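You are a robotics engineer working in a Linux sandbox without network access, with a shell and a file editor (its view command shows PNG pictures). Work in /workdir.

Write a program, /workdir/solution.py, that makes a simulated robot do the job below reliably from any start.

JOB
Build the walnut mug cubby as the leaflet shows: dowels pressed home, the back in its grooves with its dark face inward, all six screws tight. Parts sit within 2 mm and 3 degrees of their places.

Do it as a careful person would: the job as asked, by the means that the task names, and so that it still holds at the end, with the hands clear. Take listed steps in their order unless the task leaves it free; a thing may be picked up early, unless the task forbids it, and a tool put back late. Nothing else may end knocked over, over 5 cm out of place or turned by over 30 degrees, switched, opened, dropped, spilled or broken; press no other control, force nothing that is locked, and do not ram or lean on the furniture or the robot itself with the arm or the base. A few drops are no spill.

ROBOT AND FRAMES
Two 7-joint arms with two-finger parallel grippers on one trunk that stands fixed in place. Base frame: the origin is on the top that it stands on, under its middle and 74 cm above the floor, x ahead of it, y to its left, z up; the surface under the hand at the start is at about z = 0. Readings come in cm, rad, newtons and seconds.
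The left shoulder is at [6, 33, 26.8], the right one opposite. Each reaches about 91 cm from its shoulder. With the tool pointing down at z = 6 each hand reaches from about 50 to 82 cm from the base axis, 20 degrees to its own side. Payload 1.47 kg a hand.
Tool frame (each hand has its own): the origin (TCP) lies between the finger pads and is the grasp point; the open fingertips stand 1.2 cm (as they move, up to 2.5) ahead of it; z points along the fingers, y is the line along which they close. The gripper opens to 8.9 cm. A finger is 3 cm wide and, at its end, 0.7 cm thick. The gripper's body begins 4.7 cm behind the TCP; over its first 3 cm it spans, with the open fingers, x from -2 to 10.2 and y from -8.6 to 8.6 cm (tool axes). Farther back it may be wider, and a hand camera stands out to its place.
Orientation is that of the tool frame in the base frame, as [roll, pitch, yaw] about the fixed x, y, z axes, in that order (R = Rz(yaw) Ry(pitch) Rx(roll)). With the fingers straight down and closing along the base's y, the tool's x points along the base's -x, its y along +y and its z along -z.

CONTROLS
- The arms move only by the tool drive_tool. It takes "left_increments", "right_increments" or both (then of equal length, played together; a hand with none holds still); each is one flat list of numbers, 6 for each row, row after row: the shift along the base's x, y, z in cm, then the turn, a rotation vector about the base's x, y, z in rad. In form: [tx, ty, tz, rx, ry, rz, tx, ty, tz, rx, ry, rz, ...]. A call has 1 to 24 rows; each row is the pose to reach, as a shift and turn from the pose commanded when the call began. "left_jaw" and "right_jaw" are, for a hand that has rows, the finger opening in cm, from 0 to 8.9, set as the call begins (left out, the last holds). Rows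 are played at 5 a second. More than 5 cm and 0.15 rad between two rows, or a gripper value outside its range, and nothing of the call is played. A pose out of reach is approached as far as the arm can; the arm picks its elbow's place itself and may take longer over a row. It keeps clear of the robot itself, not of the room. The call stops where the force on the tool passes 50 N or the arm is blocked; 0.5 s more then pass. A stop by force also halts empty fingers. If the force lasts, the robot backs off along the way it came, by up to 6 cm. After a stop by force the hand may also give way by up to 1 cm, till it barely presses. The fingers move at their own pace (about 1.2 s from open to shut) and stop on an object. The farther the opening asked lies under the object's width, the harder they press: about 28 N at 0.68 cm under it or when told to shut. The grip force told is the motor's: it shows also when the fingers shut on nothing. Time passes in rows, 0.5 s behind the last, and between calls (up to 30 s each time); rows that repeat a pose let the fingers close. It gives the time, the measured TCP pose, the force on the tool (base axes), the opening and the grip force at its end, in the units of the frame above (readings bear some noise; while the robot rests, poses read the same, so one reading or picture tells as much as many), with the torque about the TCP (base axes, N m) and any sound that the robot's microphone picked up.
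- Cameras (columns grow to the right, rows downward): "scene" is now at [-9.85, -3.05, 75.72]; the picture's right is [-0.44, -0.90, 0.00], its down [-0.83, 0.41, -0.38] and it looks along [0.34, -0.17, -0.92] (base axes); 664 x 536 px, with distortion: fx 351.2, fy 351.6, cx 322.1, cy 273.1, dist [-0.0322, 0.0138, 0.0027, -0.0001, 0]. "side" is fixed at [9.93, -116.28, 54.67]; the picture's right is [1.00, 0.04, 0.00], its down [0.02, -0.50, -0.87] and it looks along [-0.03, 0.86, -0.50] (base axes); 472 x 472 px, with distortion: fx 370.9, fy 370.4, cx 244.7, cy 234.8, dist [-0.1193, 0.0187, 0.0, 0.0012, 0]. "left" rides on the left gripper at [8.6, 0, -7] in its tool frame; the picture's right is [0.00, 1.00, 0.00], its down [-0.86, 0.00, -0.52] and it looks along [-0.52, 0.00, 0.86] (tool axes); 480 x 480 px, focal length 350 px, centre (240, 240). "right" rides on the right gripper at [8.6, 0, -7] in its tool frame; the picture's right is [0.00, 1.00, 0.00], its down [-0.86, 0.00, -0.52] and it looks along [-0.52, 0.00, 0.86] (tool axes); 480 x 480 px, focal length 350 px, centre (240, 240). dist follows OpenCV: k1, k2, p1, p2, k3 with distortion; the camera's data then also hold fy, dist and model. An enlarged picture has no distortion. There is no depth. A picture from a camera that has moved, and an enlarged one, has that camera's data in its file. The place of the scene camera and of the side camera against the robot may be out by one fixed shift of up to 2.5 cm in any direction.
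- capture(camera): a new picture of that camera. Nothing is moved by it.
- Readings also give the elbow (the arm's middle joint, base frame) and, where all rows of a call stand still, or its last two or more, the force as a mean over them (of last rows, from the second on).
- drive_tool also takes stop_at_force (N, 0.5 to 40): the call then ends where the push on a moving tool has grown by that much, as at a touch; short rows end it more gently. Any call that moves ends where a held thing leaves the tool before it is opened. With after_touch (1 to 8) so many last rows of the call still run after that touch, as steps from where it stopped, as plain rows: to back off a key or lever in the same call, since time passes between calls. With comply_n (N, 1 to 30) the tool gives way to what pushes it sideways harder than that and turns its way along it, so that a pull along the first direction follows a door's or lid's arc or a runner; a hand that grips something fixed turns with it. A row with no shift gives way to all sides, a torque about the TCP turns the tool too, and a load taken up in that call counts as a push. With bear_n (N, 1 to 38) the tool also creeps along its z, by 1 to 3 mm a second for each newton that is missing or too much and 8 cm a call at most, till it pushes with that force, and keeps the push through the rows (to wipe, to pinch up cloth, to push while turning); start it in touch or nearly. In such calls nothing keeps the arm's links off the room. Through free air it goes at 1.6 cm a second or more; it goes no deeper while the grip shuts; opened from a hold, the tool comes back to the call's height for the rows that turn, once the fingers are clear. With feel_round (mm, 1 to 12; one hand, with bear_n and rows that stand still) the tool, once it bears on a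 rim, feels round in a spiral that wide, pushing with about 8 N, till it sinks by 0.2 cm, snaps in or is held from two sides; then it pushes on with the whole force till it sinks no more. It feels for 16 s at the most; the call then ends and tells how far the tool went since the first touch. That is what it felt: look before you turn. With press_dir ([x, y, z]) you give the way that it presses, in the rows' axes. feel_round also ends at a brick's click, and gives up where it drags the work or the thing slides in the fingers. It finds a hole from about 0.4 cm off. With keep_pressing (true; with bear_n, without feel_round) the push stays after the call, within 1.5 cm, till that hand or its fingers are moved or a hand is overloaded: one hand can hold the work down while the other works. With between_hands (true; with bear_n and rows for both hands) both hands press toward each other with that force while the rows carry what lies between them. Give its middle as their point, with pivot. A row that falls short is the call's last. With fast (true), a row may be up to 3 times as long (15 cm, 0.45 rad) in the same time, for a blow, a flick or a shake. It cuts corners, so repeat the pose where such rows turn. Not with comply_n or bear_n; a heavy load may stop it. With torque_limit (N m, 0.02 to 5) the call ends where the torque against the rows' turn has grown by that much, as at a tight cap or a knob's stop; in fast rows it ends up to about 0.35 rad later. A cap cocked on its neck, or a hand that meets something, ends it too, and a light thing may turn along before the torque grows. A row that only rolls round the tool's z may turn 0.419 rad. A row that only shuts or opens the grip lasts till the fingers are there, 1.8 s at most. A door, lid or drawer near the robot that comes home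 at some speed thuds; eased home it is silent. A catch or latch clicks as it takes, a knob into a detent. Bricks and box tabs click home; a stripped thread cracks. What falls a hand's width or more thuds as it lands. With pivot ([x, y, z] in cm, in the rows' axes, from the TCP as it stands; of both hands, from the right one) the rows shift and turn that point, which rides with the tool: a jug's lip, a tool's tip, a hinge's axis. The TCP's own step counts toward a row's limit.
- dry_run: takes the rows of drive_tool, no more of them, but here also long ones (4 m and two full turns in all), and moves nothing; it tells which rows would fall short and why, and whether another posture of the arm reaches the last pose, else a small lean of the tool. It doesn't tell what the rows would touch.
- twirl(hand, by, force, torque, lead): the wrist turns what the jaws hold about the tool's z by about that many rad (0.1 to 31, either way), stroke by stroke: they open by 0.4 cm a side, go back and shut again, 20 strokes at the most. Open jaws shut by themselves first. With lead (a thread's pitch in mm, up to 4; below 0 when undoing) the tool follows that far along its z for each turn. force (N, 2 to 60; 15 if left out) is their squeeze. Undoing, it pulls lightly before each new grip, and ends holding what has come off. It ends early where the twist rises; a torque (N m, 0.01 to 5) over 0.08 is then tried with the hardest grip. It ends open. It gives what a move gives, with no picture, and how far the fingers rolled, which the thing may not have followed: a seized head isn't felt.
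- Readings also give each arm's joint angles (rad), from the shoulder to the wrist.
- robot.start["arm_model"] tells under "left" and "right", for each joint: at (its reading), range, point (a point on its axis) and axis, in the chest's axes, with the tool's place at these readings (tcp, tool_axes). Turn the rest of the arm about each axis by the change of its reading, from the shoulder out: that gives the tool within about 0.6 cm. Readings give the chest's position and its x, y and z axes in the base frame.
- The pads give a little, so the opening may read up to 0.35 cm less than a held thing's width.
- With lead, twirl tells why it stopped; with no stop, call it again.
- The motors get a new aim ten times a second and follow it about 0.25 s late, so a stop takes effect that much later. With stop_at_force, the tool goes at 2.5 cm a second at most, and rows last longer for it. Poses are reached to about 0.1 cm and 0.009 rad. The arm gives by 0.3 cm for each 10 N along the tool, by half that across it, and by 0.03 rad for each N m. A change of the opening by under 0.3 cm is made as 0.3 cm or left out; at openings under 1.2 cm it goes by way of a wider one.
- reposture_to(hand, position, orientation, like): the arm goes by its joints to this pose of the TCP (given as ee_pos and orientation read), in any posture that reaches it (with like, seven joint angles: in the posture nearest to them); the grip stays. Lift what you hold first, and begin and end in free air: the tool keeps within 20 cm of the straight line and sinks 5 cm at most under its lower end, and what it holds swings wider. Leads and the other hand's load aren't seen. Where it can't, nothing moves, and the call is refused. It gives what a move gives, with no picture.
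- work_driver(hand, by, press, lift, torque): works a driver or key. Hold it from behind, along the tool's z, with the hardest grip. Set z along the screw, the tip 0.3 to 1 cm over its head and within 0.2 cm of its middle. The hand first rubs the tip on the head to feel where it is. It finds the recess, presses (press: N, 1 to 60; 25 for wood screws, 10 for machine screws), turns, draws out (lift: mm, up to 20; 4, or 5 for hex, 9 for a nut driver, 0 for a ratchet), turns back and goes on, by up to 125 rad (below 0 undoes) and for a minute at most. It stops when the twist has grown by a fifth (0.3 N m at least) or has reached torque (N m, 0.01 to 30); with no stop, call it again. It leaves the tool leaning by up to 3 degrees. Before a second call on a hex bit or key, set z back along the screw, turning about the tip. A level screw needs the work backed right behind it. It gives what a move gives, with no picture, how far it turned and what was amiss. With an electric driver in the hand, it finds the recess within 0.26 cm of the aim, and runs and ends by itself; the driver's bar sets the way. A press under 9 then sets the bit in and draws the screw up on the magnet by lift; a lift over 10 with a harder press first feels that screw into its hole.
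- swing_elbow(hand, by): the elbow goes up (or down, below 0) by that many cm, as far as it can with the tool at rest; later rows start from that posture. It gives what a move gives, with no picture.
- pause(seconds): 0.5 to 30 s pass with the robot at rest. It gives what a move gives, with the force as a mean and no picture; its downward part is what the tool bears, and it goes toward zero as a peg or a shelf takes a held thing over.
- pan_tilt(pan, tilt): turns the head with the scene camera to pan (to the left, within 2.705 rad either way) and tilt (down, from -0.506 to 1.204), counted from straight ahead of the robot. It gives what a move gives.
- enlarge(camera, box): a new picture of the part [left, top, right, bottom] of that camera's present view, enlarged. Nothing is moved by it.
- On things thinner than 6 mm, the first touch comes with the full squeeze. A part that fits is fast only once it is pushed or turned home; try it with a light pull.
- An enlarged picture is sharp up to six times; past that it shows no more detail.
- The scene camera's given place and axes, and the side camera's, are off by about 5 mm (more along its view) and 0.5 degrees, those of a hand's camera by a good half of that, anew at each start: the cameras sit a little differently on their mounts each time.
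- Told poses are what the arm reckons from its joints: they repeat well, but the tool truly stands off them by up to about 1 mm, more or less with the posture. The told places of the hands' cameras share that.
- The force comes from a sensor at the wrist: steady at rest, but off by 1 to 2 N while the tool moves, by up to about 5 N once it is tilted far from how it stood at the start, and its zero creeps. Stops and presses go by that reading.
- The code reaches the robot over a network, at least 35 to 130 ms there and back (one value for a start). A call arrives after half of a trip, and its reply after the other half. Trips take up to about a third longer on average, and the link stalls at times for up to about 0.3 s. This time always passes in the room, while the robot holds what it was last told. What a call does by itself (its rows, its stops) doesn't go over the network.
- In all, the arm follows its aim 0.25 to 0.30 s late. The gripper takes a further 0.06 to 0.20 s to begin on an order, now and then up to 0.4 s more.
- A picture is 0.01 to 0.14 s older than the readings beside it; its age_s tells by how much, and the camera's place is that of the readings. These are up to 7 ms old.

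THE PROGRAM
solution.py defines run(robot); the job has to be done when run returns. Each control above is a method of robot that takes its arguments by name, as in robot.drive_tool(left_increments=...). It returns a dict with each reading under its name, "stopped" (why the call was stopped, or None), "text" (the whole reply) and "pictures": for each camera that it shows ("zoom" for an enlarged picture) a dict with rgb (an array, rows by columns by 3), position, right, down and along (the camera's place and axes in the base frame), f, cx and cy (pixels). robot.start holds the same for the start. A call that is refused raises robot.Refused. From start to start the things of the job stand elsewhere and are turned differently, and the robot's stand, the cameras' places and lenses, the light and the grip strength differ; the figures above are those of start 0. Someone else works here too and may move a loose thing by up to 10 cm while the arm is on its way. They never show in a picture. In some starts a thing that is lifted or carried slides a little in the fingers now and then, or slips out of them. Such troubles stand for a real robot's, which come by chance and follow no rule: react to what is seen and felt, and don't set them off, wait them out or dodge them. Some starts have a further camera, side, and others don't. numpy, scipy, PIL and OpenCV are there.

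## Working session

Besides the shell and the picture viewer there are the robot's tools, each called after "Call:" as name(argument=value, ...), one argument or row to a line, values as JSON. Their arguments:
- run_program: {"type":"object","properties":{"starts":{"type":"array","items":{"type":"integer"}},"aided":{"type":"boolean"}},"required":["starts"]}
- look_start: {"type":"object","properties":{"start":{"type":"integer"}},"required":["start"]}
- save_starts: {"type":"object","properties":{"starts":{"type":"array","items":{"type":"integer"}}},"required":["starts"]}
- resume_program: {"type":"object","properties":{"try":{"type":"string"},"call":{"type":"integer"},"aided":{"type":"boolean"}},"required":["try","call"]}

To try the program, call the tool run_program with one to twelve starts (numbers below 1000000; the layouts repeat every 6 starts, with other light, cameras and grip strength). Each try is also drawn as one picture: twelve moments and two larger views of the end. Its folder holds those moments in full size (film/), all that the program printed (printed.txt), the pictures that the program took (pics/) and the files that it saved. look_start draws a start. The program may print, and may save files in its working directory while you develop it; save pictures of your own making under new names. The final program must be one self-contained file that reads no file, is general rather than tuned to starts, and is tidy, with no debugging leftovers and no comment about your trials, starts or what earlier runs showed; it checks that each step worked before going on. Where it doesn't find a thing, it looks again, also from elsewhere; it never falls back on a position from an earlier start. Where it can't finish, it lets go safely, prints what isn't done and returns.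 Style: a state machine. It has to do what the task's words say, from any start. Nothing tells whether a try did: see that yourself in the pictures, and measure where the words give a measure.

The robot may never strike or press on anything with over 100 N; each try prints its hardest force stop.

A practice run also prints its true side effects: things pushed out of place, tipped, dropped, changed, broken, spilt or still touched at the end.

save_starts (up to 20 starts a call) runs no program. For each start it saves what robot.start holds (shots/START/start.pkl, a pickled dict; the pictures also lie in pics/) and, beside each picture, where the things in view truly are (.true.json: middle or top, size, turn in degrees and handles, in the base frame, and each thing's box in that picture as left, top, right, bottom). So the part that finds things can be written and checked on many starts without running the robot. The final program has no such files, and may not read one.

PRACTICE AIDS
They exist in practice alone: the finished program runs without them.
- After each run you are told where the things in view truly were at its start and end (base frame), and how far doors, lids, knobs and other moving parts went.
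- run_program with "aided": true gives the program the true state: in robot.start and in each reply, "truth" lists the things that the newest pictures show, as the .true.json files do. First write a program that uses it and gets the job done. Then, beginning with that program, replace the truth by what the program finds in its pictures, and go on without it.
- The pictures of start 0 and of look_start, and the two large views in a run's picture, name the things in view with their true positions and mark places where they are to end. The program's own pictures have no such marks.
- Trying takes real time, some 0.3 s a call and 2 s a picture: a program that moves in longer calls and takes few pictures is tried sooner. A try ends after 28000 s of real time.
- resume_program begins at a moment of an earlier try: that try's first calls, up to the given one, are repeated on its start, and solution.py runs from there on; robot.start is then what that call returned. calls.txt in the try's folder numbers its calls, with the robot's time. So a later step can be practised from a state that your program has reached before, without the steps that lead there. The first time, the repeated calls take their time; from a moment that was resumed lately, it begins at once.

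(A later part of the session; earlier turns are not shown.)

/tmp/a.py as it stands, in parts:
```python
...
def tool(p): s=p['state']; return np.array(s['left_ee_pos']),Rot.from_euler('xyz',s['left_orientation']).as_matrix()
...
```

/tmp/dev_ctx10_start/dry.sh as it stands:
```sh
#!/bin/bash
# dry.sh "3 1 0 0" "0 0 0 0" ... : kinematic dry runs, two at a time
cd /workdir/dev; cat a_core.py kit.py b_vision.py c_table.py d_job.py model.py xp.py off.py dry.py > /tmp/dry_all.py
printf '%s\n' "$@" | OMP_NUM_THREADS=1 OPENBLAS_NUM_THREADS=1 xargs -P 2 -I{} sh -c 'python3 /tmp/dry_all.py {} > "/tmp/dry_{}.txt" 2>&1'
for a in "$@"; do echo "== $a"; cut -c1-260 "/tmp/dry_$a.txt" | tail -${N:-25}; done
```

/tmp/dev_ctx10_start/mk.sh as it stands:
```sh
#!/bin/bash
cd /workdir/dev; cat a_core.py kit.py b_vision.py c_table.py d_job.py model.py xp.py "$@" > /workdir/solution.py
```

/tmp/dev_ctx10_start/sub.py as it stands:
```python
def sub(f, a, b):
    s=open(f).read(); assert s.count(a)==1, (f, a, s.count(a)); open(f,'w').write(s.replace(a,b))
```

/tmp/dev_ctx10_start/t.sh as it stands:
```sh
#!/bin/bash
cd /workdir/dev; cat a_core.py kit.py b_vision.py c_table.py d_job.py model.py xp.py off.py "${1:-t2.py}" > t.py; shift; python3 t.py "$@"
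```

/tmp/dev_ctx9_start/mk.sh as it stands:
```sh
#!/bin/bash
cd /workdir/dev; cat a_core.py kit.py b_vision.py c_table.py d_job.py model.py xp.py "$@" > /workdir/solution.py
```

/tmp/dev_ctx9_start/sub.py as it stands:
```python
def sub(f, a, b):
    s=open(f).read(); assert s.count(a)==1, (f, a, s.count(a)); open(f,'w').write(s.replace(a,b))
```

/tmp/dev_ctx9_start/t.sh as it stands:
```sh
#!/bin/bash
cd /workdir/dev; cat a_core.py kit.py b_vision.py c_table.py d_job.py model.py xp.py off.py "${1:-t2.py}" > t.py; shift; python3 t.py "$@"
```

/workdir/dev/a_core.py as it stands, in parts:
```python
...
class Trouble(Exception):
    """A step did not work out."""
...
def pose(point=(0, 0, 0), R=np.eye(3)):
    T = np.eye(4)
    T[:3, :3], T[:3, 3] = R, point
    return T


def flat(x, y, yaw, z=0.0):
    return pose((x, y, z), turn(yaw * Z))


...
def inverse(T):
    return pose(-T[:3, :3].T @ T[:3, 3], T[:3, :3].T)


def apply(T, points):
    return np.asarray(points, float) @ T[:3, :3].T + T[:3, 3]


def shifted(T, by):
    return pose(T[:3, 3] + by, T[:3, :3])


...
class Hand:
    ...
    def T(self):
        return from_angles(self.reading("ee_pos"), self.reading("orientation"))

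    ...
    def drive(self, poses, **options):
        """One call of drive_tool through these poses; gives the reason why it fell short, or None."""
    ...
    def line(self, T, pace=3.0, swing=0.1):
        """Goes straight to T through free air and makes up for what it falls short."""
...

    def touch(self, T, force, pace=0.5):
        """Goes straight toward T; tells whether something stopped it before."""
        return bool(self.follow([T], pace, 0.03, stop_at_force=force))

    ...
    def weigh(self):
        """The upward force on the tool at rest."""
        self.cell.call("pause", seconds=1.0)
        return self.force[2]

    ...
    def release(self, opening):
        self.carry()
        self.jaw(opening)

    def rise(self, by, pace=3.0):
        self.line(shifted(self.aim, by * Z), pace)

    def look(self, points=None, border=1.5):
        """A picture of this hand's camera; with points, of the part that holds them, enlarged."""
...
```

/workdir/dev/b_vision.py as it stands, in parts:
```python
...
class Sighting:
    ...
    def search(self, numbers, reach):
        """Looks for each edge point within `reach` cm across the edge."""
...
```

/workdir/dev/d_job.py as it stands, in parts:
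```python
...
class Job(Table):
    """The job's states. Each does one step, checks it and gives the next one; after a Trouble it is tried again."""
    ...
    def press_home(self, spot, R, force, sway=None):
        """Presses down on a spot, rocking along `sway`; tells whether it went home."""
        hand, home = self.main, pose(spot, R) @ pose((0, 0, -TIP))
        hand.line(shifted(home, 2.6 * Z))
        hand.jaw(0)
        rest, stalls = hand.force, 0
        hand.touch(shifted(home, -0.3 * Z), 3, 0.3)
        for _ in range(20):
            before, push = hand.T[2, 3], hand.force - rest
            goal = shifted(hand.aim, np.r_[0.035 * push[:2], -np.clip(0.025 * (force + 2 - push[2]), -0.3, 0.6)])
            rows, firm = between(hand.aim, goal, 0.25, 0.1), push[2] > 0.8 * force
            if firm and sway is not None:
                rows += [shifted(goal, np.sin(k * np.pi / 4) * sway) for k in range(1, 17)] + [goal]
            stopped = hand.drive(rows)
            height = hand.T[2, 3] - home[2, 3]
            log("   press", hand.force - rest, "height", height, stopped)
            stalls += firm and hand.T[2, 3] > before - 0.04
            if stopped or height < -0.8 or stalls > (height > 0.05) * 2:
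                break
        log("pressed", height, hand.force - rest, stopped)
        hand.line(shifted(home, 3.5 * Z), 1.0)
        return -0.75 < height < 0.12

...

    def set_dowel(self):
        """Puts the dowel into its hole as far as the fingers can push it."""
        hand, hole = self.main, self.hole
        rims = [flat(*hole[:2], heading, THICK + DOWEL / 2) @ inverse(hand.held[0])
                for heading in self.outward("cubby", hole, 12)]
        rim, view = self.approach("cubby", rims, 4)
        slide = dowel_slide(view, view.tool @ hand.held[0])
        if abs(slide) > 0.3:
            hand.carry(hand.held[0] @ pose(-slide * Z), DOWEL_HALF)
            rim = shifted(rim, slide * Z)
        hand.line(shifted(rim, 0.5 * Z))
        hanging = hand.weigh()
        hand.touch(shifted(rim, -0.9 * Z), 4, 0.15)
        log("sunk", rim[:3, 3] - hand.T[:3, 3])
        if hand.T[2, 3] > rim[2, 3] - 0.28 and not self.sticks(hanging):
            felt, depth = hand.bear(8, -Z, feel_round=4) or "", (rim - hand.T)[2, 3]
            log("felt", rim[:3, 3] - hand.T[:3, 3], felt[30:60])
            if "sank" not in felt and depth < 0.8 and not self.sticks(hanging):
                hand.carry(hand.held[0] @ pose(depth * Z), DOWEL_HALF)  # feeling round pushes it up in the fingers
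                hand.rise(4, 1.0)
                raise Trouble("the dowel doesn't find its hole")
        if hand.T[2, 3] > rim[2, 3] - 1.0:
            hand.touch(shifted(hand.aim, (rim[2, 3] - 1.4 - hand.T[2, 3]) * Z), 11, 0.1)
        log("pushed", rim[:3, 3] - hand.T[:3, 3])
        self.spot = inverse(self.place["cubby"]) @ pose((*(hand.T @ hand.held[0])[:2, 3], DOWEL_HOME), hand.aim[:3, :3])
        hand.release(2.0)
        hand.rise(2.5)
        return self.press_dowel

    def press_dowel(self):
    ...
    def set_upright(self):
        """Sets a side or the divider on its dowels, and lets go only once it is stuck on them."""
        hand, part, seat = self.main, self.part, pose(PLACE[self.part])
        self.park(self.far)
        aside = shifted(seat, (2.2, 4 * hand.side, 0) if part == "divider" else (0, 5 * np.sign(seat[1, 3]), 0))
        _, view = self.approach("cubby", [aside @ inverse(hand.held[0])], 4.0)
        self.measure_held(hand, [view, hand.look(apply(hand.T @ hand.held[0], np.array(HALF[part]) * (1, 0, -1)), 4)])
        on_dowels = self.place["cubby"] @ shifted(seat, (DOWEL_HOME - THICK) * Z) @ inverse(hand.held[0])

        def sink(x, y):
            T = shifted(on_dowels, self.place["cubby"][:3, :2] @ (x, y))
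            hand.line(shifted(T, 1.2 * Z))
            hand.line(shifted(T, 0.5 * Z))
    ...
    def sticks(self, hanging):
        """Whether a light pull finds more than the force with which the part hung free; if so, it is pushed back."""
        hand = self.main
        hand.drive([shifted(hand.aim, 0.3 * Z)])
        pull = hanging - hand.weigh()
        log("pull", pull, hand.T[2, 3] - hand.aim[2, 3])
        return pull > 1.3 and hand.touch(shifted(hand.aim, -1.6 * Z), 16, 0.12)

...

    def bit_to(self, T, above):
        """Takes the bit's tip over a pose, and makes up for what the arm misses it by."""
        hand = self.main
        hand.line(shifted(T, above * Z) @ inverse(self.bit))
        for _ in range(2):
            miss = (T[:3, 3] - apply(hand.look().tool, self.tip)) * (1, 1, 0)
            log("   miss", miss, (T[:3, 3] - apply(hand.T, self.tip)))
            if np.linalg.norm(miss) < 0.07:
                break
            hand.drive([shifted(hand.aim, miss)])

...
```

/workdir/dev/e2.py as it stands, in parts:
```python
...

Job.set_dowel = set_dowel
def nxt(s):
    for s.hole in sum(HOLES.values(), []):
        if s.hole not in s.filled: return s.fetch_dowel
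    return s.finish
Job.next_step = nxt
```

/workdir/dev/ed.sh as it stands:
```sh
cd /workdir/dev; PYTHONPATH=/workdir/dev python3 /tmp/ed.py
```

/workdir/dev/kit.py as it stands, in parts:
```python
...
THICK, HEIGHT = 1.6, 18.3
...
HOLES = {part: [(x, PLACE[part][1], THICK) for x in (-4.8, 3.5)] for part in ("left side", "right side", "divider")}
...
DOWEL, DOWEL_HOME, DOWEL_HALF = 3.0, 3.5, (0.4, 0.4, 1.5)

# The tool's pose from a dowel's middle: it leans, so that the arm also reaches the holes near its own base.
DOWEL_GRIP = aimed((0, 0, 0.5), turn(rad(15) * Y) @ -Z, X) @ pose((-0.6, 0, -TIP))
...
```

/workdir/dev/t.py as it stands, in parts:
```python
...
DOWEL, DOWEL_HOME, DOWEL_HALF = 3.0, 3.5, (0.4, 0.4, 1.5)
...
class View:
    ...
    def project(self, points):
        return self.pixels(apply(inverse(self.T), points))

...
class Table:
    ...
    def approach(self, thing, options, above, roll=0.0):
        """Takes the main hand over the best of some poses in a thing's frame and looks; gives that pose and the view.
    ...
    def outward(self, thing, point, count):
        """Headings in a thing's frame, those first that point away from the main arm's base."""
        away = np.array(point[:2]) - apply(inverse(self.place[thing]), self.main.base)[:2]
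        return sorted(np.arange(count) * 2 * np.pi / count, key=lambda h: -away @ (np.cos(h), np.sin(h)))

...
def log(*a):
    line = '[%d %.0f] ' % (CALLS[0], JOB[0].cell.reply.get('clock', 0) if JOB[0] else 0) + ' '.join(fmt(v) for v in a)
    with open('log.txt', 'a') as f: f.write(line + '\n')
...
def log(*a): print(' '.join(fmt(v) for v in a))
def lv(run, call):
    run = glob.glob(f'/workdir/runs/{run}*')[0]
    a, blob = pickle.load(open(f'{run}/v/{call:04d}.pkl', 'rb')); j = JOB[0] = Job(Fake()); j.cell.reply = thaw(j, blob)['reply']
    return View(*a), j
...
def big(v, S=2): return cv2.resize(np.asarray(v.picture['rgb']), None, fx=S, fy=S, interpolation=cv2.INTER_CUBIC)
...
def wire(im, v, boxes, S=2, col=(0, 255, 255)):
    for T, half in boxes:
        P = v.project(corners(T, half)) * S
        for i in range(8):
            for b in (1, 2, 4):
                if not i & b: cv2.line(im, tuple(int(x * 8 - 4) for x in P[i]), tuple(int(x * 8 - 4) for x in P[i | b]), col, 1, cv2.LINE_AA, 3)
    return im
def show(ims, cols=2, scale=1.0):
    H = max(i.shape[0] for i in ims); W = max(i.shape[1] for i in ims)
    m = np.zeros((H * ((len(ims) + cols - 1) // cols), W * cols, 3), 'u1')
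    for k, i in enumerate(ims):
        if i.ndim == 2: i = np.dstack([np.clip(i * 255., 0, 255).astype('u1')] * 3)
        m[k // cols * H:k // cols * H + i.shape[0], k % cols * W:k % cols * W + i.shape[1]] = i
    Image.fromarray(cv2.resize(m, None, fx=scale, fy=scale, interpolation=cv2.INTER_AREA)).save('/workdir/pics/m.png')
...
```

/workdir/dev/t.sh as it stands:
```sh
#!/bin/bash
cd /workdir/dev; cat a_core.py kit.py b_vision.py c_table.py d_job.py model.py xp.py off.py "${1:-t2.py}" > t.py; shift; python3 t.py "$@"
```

```bash
cd /workdir/runs; for d in 077_*; do echo $d; grep -E "offset|slide|sunk|felt|pull|pushed|pressed|TROUBLE|SOUND" $d/log.txt | sed 's/^\[[0-9]* [0-9]*\] //; s/\[-\?[0-9. ]*-\?[0-9. ]* [0-9.]* *\] None//' | cut -c1-50 | paste -sd'|' | sed 's/|dowel slide/\n  slide/g' | tr -s ' '; done
```

```text
077_start76
dowel slide 0.06 0.492|offset [0.2 0. ]|sunk [0.009 0.007 0.02 ]|pull 0 0|felt [ 0.149 -0.053 0.79 ] it sank and bears aga|pushed [ 0.189 -0.033 0.92 ]|pressed -0.173 
 slide 0.12 0.512|offset (0, 0.2)|sunk [ 0.059 -0.036 -0.02 ]|pull -0.3 0.01|felt [0.069 0.034 1.17 ] it sank and bears again,|pushed [0.069 0.034 1.17 ]|pressed -0.297 
 slide 0.06 0.987|offset [-0.12 0.05]|sunk [0.051 0.033 0.56 ]|pushed [0.041 0.023 0.98 ]|pressed -0.531 
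 slide 0.1 0.586|offset [-0.3 0. ]|sunk [-0.021 -0.037 0. ]|pull -0.1 -0.03|felt [-0.291 0.153 1.42 ] it sank and bears aga|pushed [-0.291 0.153 1.42 ]|pressed -0.351 
 slide 0.08 0.718|offset [ 0.05 -0.13]|sunk [-0.04 0.038 0.05 ]|pull -0.1 0.03|felt [ 0.04 -0.212 1.86 ] it sank and bears aga|pushed [ 0.04 -0.212 1.86 ]|pressed -0.538 
 slide 0.04 0.61|offset [1.5 0. ]|sunk [ 0.034 0.065 -0.02 ]|pull -0.3 8.88e-16|felt [-0.506 -0.025 0.46 ] |pull -0.4 -0.12|TROUBLE set_dowel the dowel doesn't find its hole 
 slide -0.4 0.71|sunk [ 0.065 -0.04 -0.4 ]|pull -0.1 0.03|felt [-0.685 -0.07 0.9 ] it sank and bears aga|pushed [-0.725 -0.05 0.91 ]|pressed -0.884 |TROUBLE press_dowel the dowel isn't home None|pressed -0.894 |TROUBLE press_dowel the dowel isn't home None|pressed -0.934 [ 0. 0. -0.3] None|TROUBLE press_dowel the dowel isn't home None|pressed -0.904 [-0.1 0.2 -0.1] None|TROUBLE press_dowel the dowel isn't home None|pressed -0.914 |TROUBLE press_dowel the dowel isn't home None|pressed -0.934 [ 0. 0.1 -0.2] None|TROUBLE press_dowel the dowel isn't home None
077_start79
dowel slide 0.16 0.549|offset [0.2 0. ]|sunk [ 0.009 -0.045 -0.03 ]|pull 0.2 0|felt [-0.381 -0.055 1.45 ] |pushed [-0.381 -0.055 1.45 ]|pressed -0.18 
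 slide 0.08 0.737|offset (0, 0.2)|sunk [0.008 0.043 0.22 ]|pull 0.1 0.06|felt [0.188 0.013 1.52 ] it sank and bears again,|pushed [0.188 0.013 1.52 ]|pressed -0.207 
 slide -0.02 1.02|offset [-0.12 0.05]|sunk [0.008 0.023 0.03 ]|pull 0.1 0|felt [-0.182 0.323 1.17 ] it sank and bears aga|pushed [-0.182 0.323 1.17 ]|pressed -0.497 
 slide 0.02 0.898|offset [-0.3 0. ]|sunk [-0.045 -0.074 0. ]|pull 0.2 0|felt [-0.335 -0.344 0.51 ] |pull -0.3 -0.31|TROUBLE set_dowel the dowel doesn't find its hole 
 slide -0.56 0.944|sunk [ 0.046 -0.083 -0.53 ]|pull 1.2 0.06|felt [-0.314 -0.223 0.71 ] it sank and bears aga|pushed [-0.414 -0.173 0.74 ]|pressed -0.856 |TROUBLE press_dowel the dowel isn't home None|pressed -0.886 |TROUBLE press_dowel the dowel isn't home None|pressed -0.906 |TROUBLE press_dowel the dowel isn't home None|pressed -0.886 |TROUBLE press_dowel the dowel isn't home None|pressed -0.856 [-0.4 0.2 -0.3] None|TROUBLE press_dowel the dowel isn't home None|pressed -0.906 |TROUBLE press_dowel the dowel isn't home None
077_start83
dowel slide 0.1 0.576|offset [0.2 0. ]|sunk [ 0.014 -0.053 -0. ]|pull 0.3 0.02|felt [ 0.314 -0.113 0.78 ] it sank and bears aga|pushed [ 0.324 -0.093 0.9 ]|pressed -0.15 
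 slide 0.08 0.664|offset (0, 0.2)|sunk [0.022 0.049 0.27 ]|pull -0.4 0.09|felt [ 0.002 -0.011 1.76 ] it sank and bears aga|pushed [ 0.002 -0.011 1.76 ]|pressed -0.26 
 slide 0.12 1.09|offset [-0.12 0.05]|sunk [ 0.038 -0.036 0.5 ]|pushed [ 0.068 -0.006 0.97 ]|pressed -0.221 
 slide 6.66e-16 0.75|offset [-0.3 0. ]|sunk [0.022 0.017 0.05 ]|pull 0 0.02|felt [-0.128 0.027 1.75 ] it sank and bears aga|pushed [-0.128 0.027 1.75 ]|pressed -0.218 
 slide 6.66e-16 0.806|offset [ 0.05 -0.13]|sunk [-0.059 0.04 0.09 ]|pull 0.5 0.05|felt [0.031 0.01 1.79 ] it sank and bears again,|pushed [0.031 0.01 1.79 ]|pressed -1.49 |TROUBLE press_dowel the dowel isn't home None|pressed -0.331 [ 0.4 -0.4 5. ] out of reach
 slide 6.66e-16 0.679|offset [1.5 0. ]|sunk [-0.05 0.065 0.01 ]|pull 0 -0.01|felt [-0.53 -0.125 0.48 ] |pull -0.1 -0.31|TROUBLE set_dowel the dowel doesn't find its hole 
 slide -0.6 0.708|sunk [-0.024 -0.013 -0.55 ]|pull 1.4 0.01|felt [-0.914 -0.143 0.67 ] |pull 1.5 -0.1|pushed [-1.084 -0.153 0.68 ]|pressed -0.908 |TROUBLE press_dowel the dowel isn't home None|pressed -0.898 [ 0.4 0.2 -0.2] None|TROUBLE press_dowel the dowel isn't home None|pressed -0.858 |TROUBLE press_dowel the dowel isn't home None|pressed -0.898 |TROUBLE press_dowel the dowel isn't home None|pressed -0.878 |TROUBLE press_dowel the dowel isn't home None|pressed -0.898 |TROUBLE press_dowel the dowel isn't home None
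077_start84
dowel slide 0.04 0.964|offset [0.2 0. ]|sunk [-0.05 0.029 0.02 ]|pull -0.2 0.04|felt [ 0.34 -0.171 0.48 ] |pull 0.1 -0.14|TROUBLE set_dowel the dowel doesn't find its hole 
 slide 0.48 0.929|sunk [-0.023 0.017 0.47 ]|pushed [-0.043 -0.003 0.47 ]|pressed -0.856 [ 0. -0.3 -0.1] None|TROUBLE press_dowel the dowel isn't home None|pressed -0.896 [ 0.1 0. -0.2] None|TROUBLE press_dowel the dowel isn't home None|pressed -0.876 [-0.1 0.1 -0.1] None|TROUBLE press_dowel the dowel isn't home None|pressed -0.876 [ 0.1 -0.2 -0.2] None|TROUBLE press_dowel the dowel isn't home None|pressed -0.836 [ 0.3 -0.1 -0.4] None|TROUBLE press_dowel the dowel isn't home None|pressed -0.846 |TROUBLE press_dowel the dowel isn't home None
```

```bash
cd /workdir/dev; cp d_job.py old/d_job_feel.py; cp b_vision.py old/b_vision_feel.py; python3 - <<'E'
import re
s=open('d_job.py').read()
old=re.search(r'    def set_dowel\(self\):.*?return self.press_dowel\n',s,re.S).group(0)
new='''    def set_dowel(self):
        """Feels for the hole with light touches, and puts the dowel in as far as the fingers can push it."""
        hand, hole = self.main, self.hole
        rims = [flat(*hole[:2], heading, THICK + DOWEL / 2) @ inverse(hand.held[0])
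                for heading in self.outward("cubby", hole, 12)]
        rim, _ = self.approach("cubby", rims, 4)
        aside = shifted(rim, 1.2 * self.place["cubby"][:3, 0])
        hand.line(shifted(aside, 1.3 * Z))
        hanging = hand.weigh()
        hand.touch(shifted(aside, -0.9 * Z), 4, 0.15)
        face = hand.T[2, 3]
        log("face", face - rim[2, 3])
        for offset in SPIRAL:
            hand.rise(face + 0.5 - hand.aim[2, 3])
            hand.poise(shifted(rim, (*offset, face + 0.5 - rim[2, 3])), apply(hand.held[0], -DOWEL / 2 * Z))
            hand.touch(shifted(hand.aim, -1.4 * Z), 4, 0.15)
            log("probe", offset, (hand.T - rim)[:2, 3], face - hand.T[2, 3])
            if hand.T[2, 3] < face - 0.3 or self.sticks(hanging):
                break
        else:
            hand.rise(4, 1.0)
            raise Trouble("the dowel doesn't find its hole")
        hand.touch(shifted(hand.aim, (face - 1.4 - hand.T[2, 3]) * Z), 11, 0.1)
        log("pushed", face - hand.T[2, 3])
        self.spot = inverse(self.place["cubby"]) @ pose((*(hand.T @ hand.held[0])[:2, 3], DOWEL_HOME), hand.aim[:3, :3])
        hand.release(2.0)
        hand.rise(2.5)
        return self.press_dowel
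'''
s=s.replace(old,new)
old=re.search(r'    def bit_to\(self, T, above\):.*?hand.drive\(\[shifted\(hand.aim, miss\)\]\)\n',s,re.S).group(0)
s=s.replace(old,'''    def bit_to(self, T, above):
        self.main.poise(shifted(T, above * Z) @ inverse(self.bit), self.tip)
''')
open('d_job.py','w').write(s)
s=open('a_core.py').read()
s=s.replace('''    def touch(self, T, force, pace=0.5):''','''    def poise(self, T, tip):
        """Goes straight to T, and makes up for what a point that rides with the tool misses its place by sideways."""
        self.line(T)
        for _ in range(2):
            miss = (apply(T, tip) - apply(self.look().tool, tip)) * (1, 1, 0)
            log("   miss", miss)
            if np.linalg.norm(miss) < 0.07:
                break
            self.drive([shifted(self.aim, miss)])

    def touch(self, T, force, pace=0.5):''')
open('a_core.py','w').write(s)
s=open('b_vision.py').read()
old=re.search(r'def dowel_slide\(view, T\):.*?else 0.0\n\n\n',s,re.S).group(0)
open('b_vision.py','w').write(s.replace(old,''))
s=open('kit.py').read()
s=s.replace('''# The tool's pose from a dowel's middle''','''# The places round a hole's middle at which a dowel feels for it.
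SPIRAL = [(0.08 * k ** 0.5 * np.cos(2.4 * k), 0.08 * k ** 0.5 * np.sin(2.4 * k)) for k in range(25)]

# The tool's pose from a dowel's middle''')
open('kit.py','w').write(s)
E
grep -n "bear(\|\.yellow\|def yellow\|ndimage" *.py | grep -v "^old\|^e2\|^t" | cut -c1-140
cat > mke2.py <<'E'
import re,textwrap
s=open('d_job.py').read()
m=re.search(r'    def set_dowel\(self\):.*?return self.press_dowel\n',s,re.S).group(0)
m=textwrap.dedent(m)
m=m.replace("    aside = shifted","    off = [(.2, 0), (0, .2), (0, 0), (-.3, 0), (.1, -.2), (1.0, 0)][len(self.filled)]\n    if self.tries == 1: rim = shifted(rim, self.place['cubby'][:3, :2] @ off); log('offset', off)\n    aside = shifted")
open('e2.py','w').write(m+'''
Job.set_dowel = set_dowel
def nxt(s):
    for s.hole in sum(HOLES.values(), []):
        if s.hole not in s.filled: return s.fetch_dowel
    return s.finish
Job.next_step = nxt
''')
E
python3 mke2.py; ./mk.sh e2.py
```

```text
a_core.py:9:from scipy import ndimage
a_core.py:543:    def bear(self, force, direction, seconds=2.0, **options):
b_vision.py:16:        self.red, self.yellow = np.moveaxis(np.log(colour[..., :2] / colour[..., 1:]), 2, 0)
b_vision.py:74:    return (view.red > 0.08) & (view.yellow > 0.08) & (view.grey > 0.4 * np.percentile(view.grey, 70))
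b_vision.py:78:    return view.yellow > 0.65
b_vision.py:82:    tint = np.hypot(cv2.blur(view.red, (5, 5)), cv2.blur(view.yellow, (5, 5)))
b_vision.py:83:    return ndimage.binary_closing(tint > 0.035, np.ones((3, 3)), 4, border_value=1)
b_vision.py:155:    return ndimage.map_coordinates(image, [pixels[..., 1] - 0.5, pixels[..., 0] - 0.5], order=1, mode="nearest")
b_vision.py:232:        rise = ndimage.gaussian_filter1d(profile, 0.8, axis=1, order=1, mode="nearest") * view.inside(grid, 1)
b_vision.py:347:    across = np.array([seen(view.yellow, line + offset + y * Y) for y in (-0.35, -0.1, 0, 0.1, 0.35)])
```

Call:
run_program(
  starts=[84,83,76,79],
)

```text
start 84: the program ran to its end; ended at 952 s after 812 calls; force stops 0; side effects: none; picture: runs/078_start84/film.png
truly, at the start (base frame, cm): cubby bottom middle [20.5, -34.8, 0.8], turned -89.0 degrees; cubby side middle [26.2, 17.7, 8.3], turned 8.0 degrees; cubby side middle [27.8, 6.8, 8.3], turned 8.0 degrees; cubby divider middle [27.0, 12.2, 7.7], turned 8.0 degrees; cubby back middle [28.6, 1.6, 10.5], turned 8.0 degrees; cubby top middle [25.4, 23.6, 8.3], turned 8.0 degrees; wooden dowel middle [8.0, -61.6, 3.0], turned -119.0 degrees; wooden dowel middle [6.5, -64.2, 3.0], turned -119.0 degrees; wooden dowel middle [2.1, -72.1, 3.0], turned -119.0 degrees; wooden dowel middle [0.6, -74.7, 3.0], turned -119.0 degrees; wood screw middle [10.6, -63.1, 2.3], turned -119.0 degrees; wood screw middle [9.2, -65.7, 2.3], turned -119.0 degrees; wooden dowel middle [7.7, -68.3, 3.0], turned -119.0 degrees; wooden dowel middle [6.2, -70.9, 3.0], turned -119.0 degrees; electric cross screwdriver middle [30.9, -74.3, 15.9], turned -90.0 degrees; cross screwdriver middle [31.0, -65.9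, 10.1], turned -90.0 degrees
truly, at the end (base frame, cm): cubby bottom middle [25.9, -24.8, 0.8], turned -94.0 degrees; cubby side middle [26.2, 17.7, 8.3], turned 8.0 degrees; cubby side middle [27.8, 6.8, 8.3], turned 8.0 degrees; cubby divider middle [27.0, 12.2, 7.7], turned 8.0 degrees; cubby back middle [28.6, 1.6, 10.5], turned 8.0 degrees; cubby top middle [25.4, 23.6, 8.3], turned 8.0 degrees; wooden dowel middle [22.1, -8.3, 2.0], turned 27.0 degrees; wooden dowel middle [30.4, -8.8, 2.0], turned 24.0 degrees; wood screw middle [5.1, -66.9, 2.3], turned -119.0 degrees; wood screw middle [3.6, -69.5, 2.3], turned -119.0 degrees; wooden dowel middle [2.1, -72.1, 3.0], turned -119.0 degrees; wooden dowel middle [0.6, -74.7, 3.0], turned -119.0 degrees; wood screw middle [10.6, -63.2, 2.3], turned -119.0 degrees; wood screw middle [9.1, -65.8, 2.3], turned -119.0 degrees; wooden dowel middle [20.0, -40.6, 2.0], turned -44.0 degrees; wooden dowel middle [27.5, -40.7, 2.0], turned -124.0 degrees
truly, parts that move: way bar (green end pushed in: it drives in; red: o slides from -5 (shut) to 5 (open) mm: 5 at the start, 5 to 5 on the way, 5 at the end
set_dowel: the dowel doesn't find its hole
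press_dowel: the dowel isn't home
press_dowel: the dowel isn't home
press_dowel: the dowel isn't home
press_dowel: the dowel isn't home
press_dowel: the dowel isn't home
press_dowel: the dowel isn't home
Not done: 3 dowels and 6 screws; boards not in place: left side, right side, divider, back, top.

start 83: the program ran to its end; ended at 739 s after 606 calls; force stops 2, the hardest at 50 N; side effects: none; picture: runs/078_start83/film.png
truly, at the start (base frame, cm): cubby bottom middle [21.4, 25.7, 0.8], turned -96.0 degrees; cubby side middle [24.2, 73.5, 8.3], turned 17.0 degrees; cubby side middle [27.4, 63.0, 8.3], turned 17.0 degrees; cubby divider middle [25.8, 68.2, 7.7], turned 17.0 degrees; cubby back middle [28.9, 57.9, 10.5], turned 17.0 degrees; cubby top middle [22.5, 79.3, 8.3], turned 17.0 degrees; wooden dowel middle [11.6, -2.9, 3.0], turned -82.0 degrees; wooden dowel middle [12.0, -5.9, 3.0], turned -82.0 degrees; wooden dowel middle [13.3, -14.8, 3.0], turned -82.0 degrees; wooden dowel middle [13.8, -17.8, 3.0], turned -82.0 degrees; wooden dowel middle [15.4, -8.4, 3.0], turned -82.0 degrees; wooden dowel middle [15.9, -11.4, 3.0], turned -82.0 degrees; cross screwdriver middle [31.0, -5.9, 10.1], turned -90.0 degrees; electric cross screwdriver middle [30.9, -14.3, 15.9], turned -90.0 degrees; way bar (green end pushed in: it drives in; red: o middle [30.4, -14.3, 10.8], slid to 0.5 (shut -0.5, open 0.5); leaflet middle [54.7, 22.4, 13.3], turned -106.0 degrees
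truly, at the end (base frame, cm): cubby bottom middle [27.8, 24.6, 0.8], turned -85.0 degrees; cubby side middle [24.2, 73.5, 8.3], turned 17.0 degrees; cubby side middle [27.4, 63.0, 8.3], turned 17.0 degrees; cubby divider middle [25.8, 68.2, 7.7], turned 17.0 degrees; cubby back middle [28.9, 57.9, 10.5], turned 17.0 degrees; cubby top middle [22.5, 79.3, 8.3], turned 17.0 degrees; wooden dowel middle [21.5, 40.3, 2.0], turned 35.0 degrees; wooden dowel middle [29.7, 41.0, 2.0], turned 2.0 degrees; wood screw middle [12.5, -8.9, 2.3], turned -82.0 degrees; wood screw middle [12.9, -11.9, 2.3], turned -82.0 degrees; wooden dowel middle [23.0, 24.1, 2.0], turned -28.0 degrees; wooden dowel middle [31.2, 24.9, 2.0], turned 66.0 degrees; wood screw middle [14.6, -2.5, 2.3], turned -82.0 degrees; wood screw middle [15.0, -5.5, 2.3], turned -82.0 degrees; wooden dowel middle [24.5, 8.0, 2.0], turned -23.0 degrees; wooden dowel middle [32.7, 8.8, 2.0], turned -57.0 degrees
truly, parts that move: way bar (green end pushed in: it drives in; red: o slides from -5 (shut) to 5 (open) mm: 5 at the start, 5 to 5 on the way, 5 at the end
set_dowel: the dowel doesn't find its hole
The cubby is built.

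start 76: the program ran to its end; ended at 842 s after 690 calls; force stops 2, the hardest at 50 N; side effects: none; picture: runs/078_start76/film.png
truly, at the start (base frame, cm): cubby bottom middle [23.8, 29.5, 0.8], turned -89.0 degrees; cubby side middle [21.8, 70.6, 8.3], turned 8.0 degrees; cubby side middle [23.3, 59.7, 8.3], turned 8.0 degrees; cubby divider middle [22.5, 65.1, 7.7], turned 8.0 degrees; cubby back middle [24.0, 54.4, 10.5], turned 8.0 degrees; cubby top middle [21.0, 76.5, 8.3], turned 8.0 degrees; wooden dowel middle [10.8, -1.3, 3.0], turned -104.0 degrees; wooden dowel middle [8.6, -10.0, 3.0], turned -104.0 degrees; wooden dowel middle [7.8, -12.9, 3.0], turned -104.0 degrees; wooden dowel middle [13.0, -4.9, 3.0], turned -104.0 degrees; wooden dowel middle [12.2, -7.8, 3.0], turned -104.0 degrees; cross screwdriver middle [31.0, -5.9, 10.1], turned -90.0 degrees; electric cross screwdriver middle [30.9, -14.3, 15.9], turned -90.0 degrees; way bar (green end pushed in: it drives in; red: o middle [30.4, -14.3, 10.8], slid to 0.5 (shut -0.5, open 0.5); tool block middle [31.0, -10.0, 3.5], turned -90.0 degrees; electric cross screwdriver shaft middle [31.0, -14.3, 5.5], turned to -0.0 degrees (shut 0.0, open 360.0)
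truly, at the end (base frame, cm): cubby bottom middle [25.1, 25.7, 0.8], turned -92.0 degrees; cubby side middle [21.8, 70.6, 8.3], turned 8.0 degrees; cubby side middle [23.3, 59.7, 8.3], turned 8.0 degrees; cubby divider middle [22.5, 65.1, 7.7], turned 8.0 degrees; cubby back middle [24.0, 54.4, 10.5], turned 8.0 degrees; cubby top middle [21.0, 76.5, 8.3], turned 8.0 degrees; wooden dowel middle [20.8, 42.1, 2.0], turned -62.0 degrees; wooden dowel middle [29.1, 41.8, 2.0], turned -87.0 degrees; wood screw middle [10.1, -4.1, 2.3], turned -104.0 degrees; wood screw middle [9.4, -7.0, 2.3], turned -104.0 degrees; wooden dowel middle [20.3, 25.9, 2.0], turned -37.0 degrees; wooden dowel middle [28.6, 25.6, 2.0], turned -122.0 degrees; wood screw middle [14.6, 0.9, 2.3], turned -104.0 degrees; wood screw middle [13.8, -2.0, 2.3], turned -104.0 degrees; wooden dowel middle [19.8, 9.7, 2.0], turned -27.0 degrees; wooden dowel middle [28.1, 9.4, 2.0], turned -30.0 degrees
truly, parts that move: way bar (green end pushed in: it drives in; red: o slides from -5 (shut) to 5 (open) mm: 5 at the start, 5 to 5 on the way, 5 at the end; electric cross screwdriver shaft turns from 0 (shut) to 360 (open) degrees: -0 at the start, -0 to -0 on the way, -0 at the end
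press_dowel: the dowel isn't home
press_dowel: the dowel isn't home
set_dowel: the dowel doesn't find its hole
The cubby is built.

start 79: the program ran to its end; ended at 782 s after 691 calls; force stops 0; side effects: none; picture: runs/078_start79/film.png
truly, at the start (base frame, cm): cubby bottom middle [22.3, 27.4, 0.8], turned -90.0 degrees; cubby side middle [26.8, 73.3, 8.3], turned 5.0 degrees; cubby side middle [27.8, 62.3, 8.3], turned 5.0 degrees; cubby divider middle [27.3, 67.8, 7.7], turned 5.0 degrees; cubby back middle [28.3, 57.1, 10.5], turned 5.0 degrees; cubby top middle [26.2, 79.2, 8.3], turned 5.0 degrees; wooden dowel middle [8.1, -9.9, 3.0], turned -95.0 degrees; wooden dowel middle [7.8, -12.9, 3.0], turned -95.0 degrees; cross screwdriver middle [31.0, -5.9, 10.1], turned -90.0 degrees; electric cross screwdriver middle [30.9, -14.3, 15.9], turned -90.0 degrees; way bar (green end pushed in: it drives in; red: o middle [30.4, -14.3, 10.8], slid to 0.5 (shut -0.5, open 0.5); leaflet middle [58.1, 22.5, 13.3], turned -99.0 degrees; tool block middle [31.0, -10.0, 3.5], turned -90.0 degrees; board holder middle [27.3, 68.3, 2.0], turned -85.0 degrees
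truly, at the end (base frame, cm): cubby bottom middle [26.3, 25.0, 0.8], turned -88.0 degrees; cubby side middle [26.8, 73.3, 8.3], turned 5.0 degrees; cubby side middle [27.8, 62.3, 8.3], turned 5.0 degrees; cubby divider middle [27.3, 67.8, 7.7], turned 5.0 degrees; cubby back middle [28.3, 57.1, 10.5], turned 5.0 degrees; cubby top middle [26.2, 79.2, 8.3], turned 5.0 degrees; wooden dowel middle [21.0, 41.1, 2.0], turned -55.0 degrees; wooden dowel middle [29.3, 41.3, 2.0], turned -95.0 degrees; wood screw middle [8.6, -4.0, 2.3], turned -95.0 degrees; wood screw middle [8.4, -7.0, 2.3], turned -95.0 degrees; wooden dowel middle [21.5, 24.9, 2.0], turned -29.0 degrees; wooden dowel middle [29.8, 25.1, 2.0], turned -119.0 degrees; wood screw middle [12.1, 1.8, 2.3], turned -95.0 degrees; wood screw middle [11.9, -1.2, 2.3], turned -95.0 degrees; wooden dowel middle [21.9, 8.7, 2.0], turned -29.0 degrees; wooden dowel middle [30.2, 8.9, 2.0], turned -54.0 degrees
truly, parts that move: way bar (green end pushed in: it drives in; red: o slides from -5 (shut) to 5 (open) mm: 5 at the start, 5 to 5 on the way, 5 at the end
set_dowel: the dowel doesn't find its hole
The cubby is built.
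```

```bash
cd /workdir/runs; cat > ../dev/probes.py <<'E'
import sys,glob,re
for d in sorted(glob.glob('/workdir/runs/'+sys.argv[1]+'*')):
    out=d.split('/')[-1]
    for l in open(d+'/log.txt'):
        w=l.split()
        if w[2]=='offset': out+='\n '+' '.join(w[3:])
        elif w[2]=='face': out+=' |face %.2f:'%float(w[3])
        elif w[2]=='probe': out+=' %.2f'%float(w[-1])
        elif w[2]=='pull' and float(w[3])>.8 and 'face' in out[-200:]: out+='(pull %s)'%w[3]
        elif w[2]=='pushed': out+=' pushed %.2f'%float(w[3])
        elif w[2]=='pressed' and 'pushed' in out[-14:]: out+=' home %.2f'%float(w[3])
        elif w[2]=='TROUBLE': out+=' TROUBLE '+w[3]
    print(out)
E
python3 ../dev/probes.py 078
```

```text
078_start76
 [0.2 0. ] |face 0.00: -0.01 0.27 0.32 pushed 0.68 home -0.19
 (0, 0.2) |face -0.01: 0.18 0.19 0.40 pushed 1.11 home -0.27
 (0, 0) |face 0.01: 0.54 pushed 0.83 home -0.34
 [-0.3 0. ] |face 0.02: 0.02 0.00 0.02 0.02 0.02 0.37 pushed 1.38 home -0.39
 [ 0.1 -0.2] |face 0.00: 0.04 0.04 0.03 0.32 pushed 0.90 home -1.47 TROUBLE press_dowel TROUBLE press_dowel
 [1. 0.] |face -0.00: 0.01 0.01 0.02 0.03 0.02 0.02 0.01 0.03 0.01 0.03 0.04 0.03 0.01 0.02 0.04 0.05 0.03 0.02 0.04 0.05 0.06 0.06 0.04 0.05 0.05 TROUBLE set_dowel |face -0.05: 0.51 pushed 0.98 home -0.45
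078_start79
 [0.2 0. ] |face 0.01: 0.02 0.22 0.01 0.02 0.42 pushed 0.66 home -0.16
 (0, 0.2) |face 0.01: 0.19 -0.01 0.26 0.06 0.36 pushed 0.90 home -0.18
 (0, 0) |face -0.02: 0.43 pushed 1.20 home -0.30
 [-0.3 0. ] |face 0.01: 0.02 0.03 0.03 0.01 0.03 0.03 0.04 0.02 0.56 pushed 1.20 home -0.36
 [ 0.1 -0.2] |face -0.02: 0.20 0.19 0.01 0.30(pull 3.2) 0.59 pushed 0.94 home -0.29
 [1. 0.] |face 0.01: 0.01 0.01 0.02 0.03 0.04 0.03 0.03 0.03 0.04 0.03 0.04 0.04 0.05 0.05 0.05 0.05 0.04 0.06 0.06 0.08 0.05 0.05 0.04 0.06 0.05 TROUBLE set_dowel |face -0.05: 0.47 pushed 1.00 home -0.55
078_start83
 [0.2 0. ] |face -0.10: 0.35 pushed 0.23 home -0.09
 (0, 0.2) |face 0.00: 0.38 pushed 0.85 home -0.30
 (0, 0) |face -0.02: 0.50 pushed 1.10 home -0.34
 [-0.3 0. ] |face -0.02: 0.01 0.01 0.02 0.01 0.03 0.47 pushed 1.29 home -0.27
 [ 0.1 -0.2] |face -0.02: 0.04 0.50 pushed 1.08 home -0.13
 [1. 0.] |face -0.06: -0.02 -0.02 0.00 -0.02 -0.02 -0.01 0.00 -0.02 -0.02 0.00 -0.02 0.00 -0.03 0.01 0.00 0.03 0.01 -0.01 -0.02 -0.02 -0.01 0.01 0.00 0.00 -0.01 TROUBLE set_dowel |face -0.05: 0.50 pushed 0.78 home -0.23
078_start84
 [0.2 0. ] |face -0.00: 0.01 0.22 0.21 0.00 0.45 pushed 0.61 home -0.19
 (0, 0.2) |face 0.02: 0.02 0.25 0.46 pushed 0.89 home -0.27
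 (0, 0) |face 0.02: 0.39 pushed 0.87 home -0.41
 [-0.3 0. ] |face -0.00: 0.01 0.01 0.05 0.01 0.01 0.02 0.02 0.01 0.03 0.00 0.05 0.03 0.01 0.05 0.01 0.04 0.04 0.01 0.06 0.02 0.03 0.08 0.03 0.03 0.06 TROUBLE set_dowel |face -0.04: 0.06 0.02 0.04 0.04 0.05 0.08 0.04 0.06 0.08 0.08 0.10 0.07 0.09 0.16 0.13 0.13 0.15 0.18 0.19 0.22 0.26 0.27 0.34 pushed 1.27 home -0.83 TROUBLE press_dowel TROUBLE press_dowel TROUBLE press_dowel TROUBLE press_dowel TROUBLE press_dowel TROUBLE press_dowel
```

```bash
cd /workdir/dev; grep -E "offset|track (cubby|stand)|face|TROUBLE set" ../runs/078_start84/log.txt | tail -22 | head -14 | cut -c1-120; cat > t2.py <<'E'
import re
ims=[]
run='078_start84'
L=[l for l in open(f'/workdir/runs/{run}/log.txt')]
i0=[i for i,l in enumerate(L) if 'offset [-0.3' in l][0]
cs=[int(re.match(r'\[(\d+)',l).group(1)) for l in L[i0:] if ' miss' in l]
for c in [cs[k] for k in (0,8,20,len(cs)//2+3,len(cs)-15,len(cs)-1)]:
    v,j=lv(run,c); T=v.tool@j.main.held[0]
    im=big(v,4); p=v.project(apply(j.place['cubby'],[j.hole]))[0]*4; cv2.circle(im,tuple(int(a) for a in p),3,(255,0,0),-1)
    im=wire(im,v,[(T,DOWEL_HALF)],4); c=(v.project(apply(T,[(0,0,-1)]))[0]*4).astype(int)
    ims.append(im[c[1]-200:c[1]+200,c[0]-200:c[0]+200])
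show(ims,3)
E
./t.sh t2.py
```

```text
[153 242] offset [0.2 0. ]
[156 247] face -3.55e-15
[216 315] track stand [-0.005 -0.004  0.013] share 1 [1.] doubt [0.01  0.038 0.002]
[226 334] track cubby [-0.021 -0.152  0.395] share 0.989 [0.97  0.958] doubt [0.014 0.012 0.001]
[226 334] offset (0, 0.2)
[229 340] face 0.02
[279 396] track stand [-0.011  0.004 -0.063] share 0.972 [0.972] doubt [0.013 0.058 0.003]
[287 410] track cubby [-0.264 -0.151  0.281] share 1 [1. 1.] doubt [0.019 0.01  0.001]
[287 410] offset (0, 0)
[290 415] face 0.02
[318 449] track stand [ 0.012 -0.055 -0.036] share 0.982 [0.963] doubt [0.01  0.013 0.002]
[327 465] track cubby [-0.441  0.191 -1.588] share 0.994 [0.992 0.938] doubt [0.013 0.012 0.001]
[327 465] offset [-0.3  0. ]
[330 471] face -3.55e-15
```

View /workdir/pics/m.png

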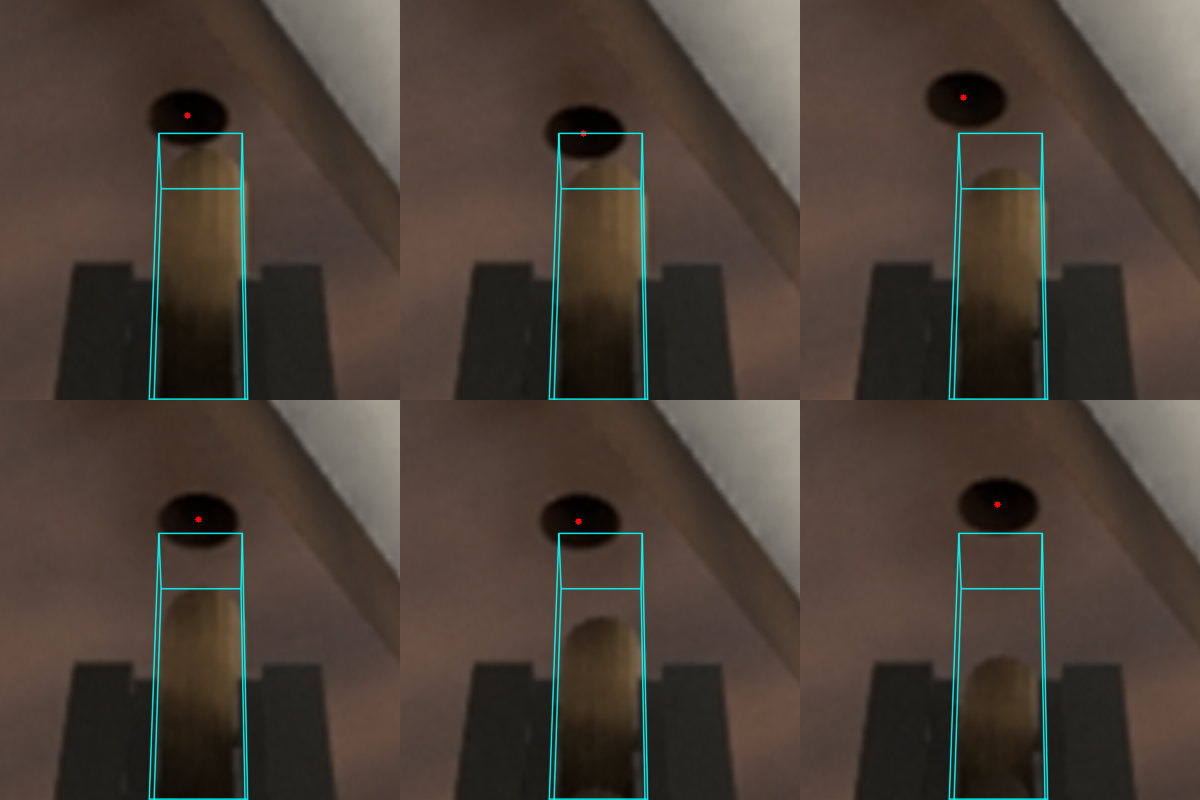

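```bash
cd /workdir/runs; grep -B9 -A22 "pressed -1.47" 078_start76/log.txt | grep -v STATE | cut -c1-100; echo; grep -h -B4 "passed its limit at 50 N (the readings are from after the stop); the commanded pose is now the measured one \[" 078_start*/log.txt | cut -c1-80
```

```text
[365 490]    miss [-0.076  0.014  0.   ]
[367 493] probe [0.084 0.11 ] [-0.078  0.12 ] 0.32
[368 496] pushed 0.9
[374 504]    press [0.  0.4 4. ] height 0.0457 None
[375 505]    press [-0.2  0.1 18.8] height -0.314 None
[376 506]    press [ 5.  -1.3 16.6] height -0.414 None
[377 507]    press [ 1.3 -5.1 24. ] height -0.534 None
[378 508]    press [ 2.1 -2.3 -0.9] height -1.47 None
[378 508] pressed -1.47 [ 2.1 -2.3 -0.9] None
[379 510] TROUBLE press_dowel the dowel isn't home None
[382 512] track cubby [-1.236  0.542 -1.214] share 0.959 [0.978 0.844] doubt [0.013 0.018 0.001]
[385 515] track cubby [-0.015 -0.022 -0.003] share 0.94 [0.976 0.625] doubt [0.015 0.02  0.001]
[389 521]    press [-2.5 -1.5 13.4] height -0.244 None
[390 522]    press [ 0.5  3.  26.6] height -0.354 None
[391 524]    press [-1.4 -2.3  8.9] height -0.344 None
[392 525]    press [-2.7 -2.4 24. ] height -0.484 None
[393 526]    press [ 4.   1.7 24.5] height -0.544 None
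[394 528]    press [-3.3  0.4  5.3] height -1.67 None
[394 528] pressed -1.67 [-3.3  0.4  5.3] None
[396 531] TROUBLE press_dowel the dowel isn't home None
[399 533] track cubby [-1.181  0.381 -1.096] share 0.967 [0.978 0.938] doubt [0.012 0.017 0.001]
[402 535] track cubby [ 0.003 -0.029  0.009] share 0.957 [0.988 0.844] doubt [0.014 0.017 0.001]
[406 542]    press [-0.6  0.  15.7] height -0.254 None
[407 543]    press [-0.2 -1.3 24. ] height -0.384 None
[408 544]    press [ 3.5 -2.4 21.4] height -0.454 None
[409 545]    press [ 4.4 -0.4 25. ] height -0.554 None
[410 545] STOP drive_tool stopped in row 2 (left hand): the force on the tool passed its limit at 50
[410 546]    press [-0.4  1.1  3.6] height -0.524 stopped in row 2 (left hand): the force on the too
[410 546] pressed -0.524 [-0.4  1.1  3.6] stopped in row 2 (left hand): the force on the tool passed

[406 542]    press [-0.6  0.  15.7] height -0.254 None
[407 543]    press [-0.2 -1.3 24. ] height -0.384 None
[408 544]    press [ 3.5 -2.4 21.4] height -0.454 None
[409 545]    press [ 4.4 -0.4 25. ] height -0.554 None
[410 545] STOP drive_tool stopped in row 2 (left hand): the force on the tool pa
--
[682 830]    press [-0.3  0.2 11.6] height 0.077 None
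[683 831]    press [ 1.4 -1.2 15.3] height -0.173 None
[684 832]    press [ 3.8  0.6 11.4] height -0.323 None
[685 833]    press [ 0.  -1.8 27.6] height -0.453 None
[686 833] STOP drive_tool stopped in row 1 (left hand): the force on the tool pa
--
[333 452] STATE press_dowel None [-4.8  0.   1.6] real 391
[338 459]    press [-1.3  2.8 15. ] height 0.222 None
[339 460]    press [ 0.1  0.9 16.6] height 0.0525 None
[340 461]    press [ 2.7 -0.1 16.8] height -0.198 None
[341 461] STOP drive_tool stopped in row 2 (left hand): the force on the tool pa
--
[598 727]    press [-0.8 -0.9 12.5] height 0.0338 None
[599 728]    press [ 0.3  0.5 18.2] height -0.0862 None
[600 729]    press [ 3.2 -0.2 19.8] height -0.176 None
[601 730]    press [ 1.2 -3.5 23.3] height -0.236 None
[602 730] STOP drive_tool stopped in row 1 (left hand): the force on the tool pa
```

```bash
cd /workdir/runs; python3 - <<'E'
import glob,numpy as np
H=[];F=[]
for f in sorted(glob.glob('06[7-9]_*/log.txt')+glob.glob('075_*/log.txt')):
    st=None
    for l in open(f):
        w=l.split()
        if w[2]=='STATE': st=w[3]
        if w[2]=='pressed' and st=='press_dowel': H.append(float(w[3]))
h,b=np.histogram(H,np.r_[-2,np.arange(-.8,.25,.1)]); print(len(H), dict(zip(b.round(1).tolist(),h.tolist())))
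E
cd ../dev; cat > /tmp/ed.py <<'E'
from sub import sub
sub('d_job.py', "if stopped or height < -0.8 or stalls", "if stopped or height < -0.42 or stalls")
E
./ed.sh; grep -n "bear(" *.py | grep -v "^e2"; python3 strip.py /tmp/f.py -v
```

```text
211 {-2.0: 0, -0.8: 0, -0.7: 0, -0.6: 1, -0.5: 2, -0.4: 26, -0.3: 86, -0.2: 89, -0.1: 7, -0.0: 0, 0.1: 0}
a_core.py:543:    def bear(self, force, direction, seconds=2.0, **options):
t.py:543:    def bear(self, force, direction, seconds=2.0, **options):
unused def bear
2070 lines; 0 over 120
```

```bash
cd /workdir/dev; python3 - <<'E'
import re
s=open('a_core.py').read()
old=re.search(r'    def bear\(self.*?\*\*options\)\n\n',s,re.S).group(0)
print(old)
open('a_core.py','w').write(s.replace(old,''))
E
python3 strip.py /tmp/f.py -v; ./dry.sh "0 0 0 0" "5 0 0 0" 2>&1 | tail -6 | cut -c1-200; ./mk.sh
```

```text
    def bear(self, force, direction, seconds=2.0, **options):
        return self.drive([self.aim] * min(24, int(5 * seconds)), bear_n=force, press_dir=floats(direction), **options)


2067 lines; 0 over 120
   pick (1.5, -7.5) [ 0.71  0.17  0.71  1.81 -0.12  1.2   0.02] [3.4 3.6 5.4]
   pick (-1.5, 7.5) [ 1.15 -0.39  0.24  2.34  0.1   1.18 -0.1 ] [5.4 5.4 5. ]
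   pick (-1.5, -4.5) [ 1.19  0.03  0.23  1.94 -0.01  1.18 -0.01] [5.2 4.8 7.4]
   pick (-1.5, -7.5) [ 1.07  0.14  0.38  1.81 -0.05  1.2   0.03] [2.3 2.8 4.8]
The cubby is built.
layout 5 calls 700 rows 3736 repostures 87 cpu 105 {}
```

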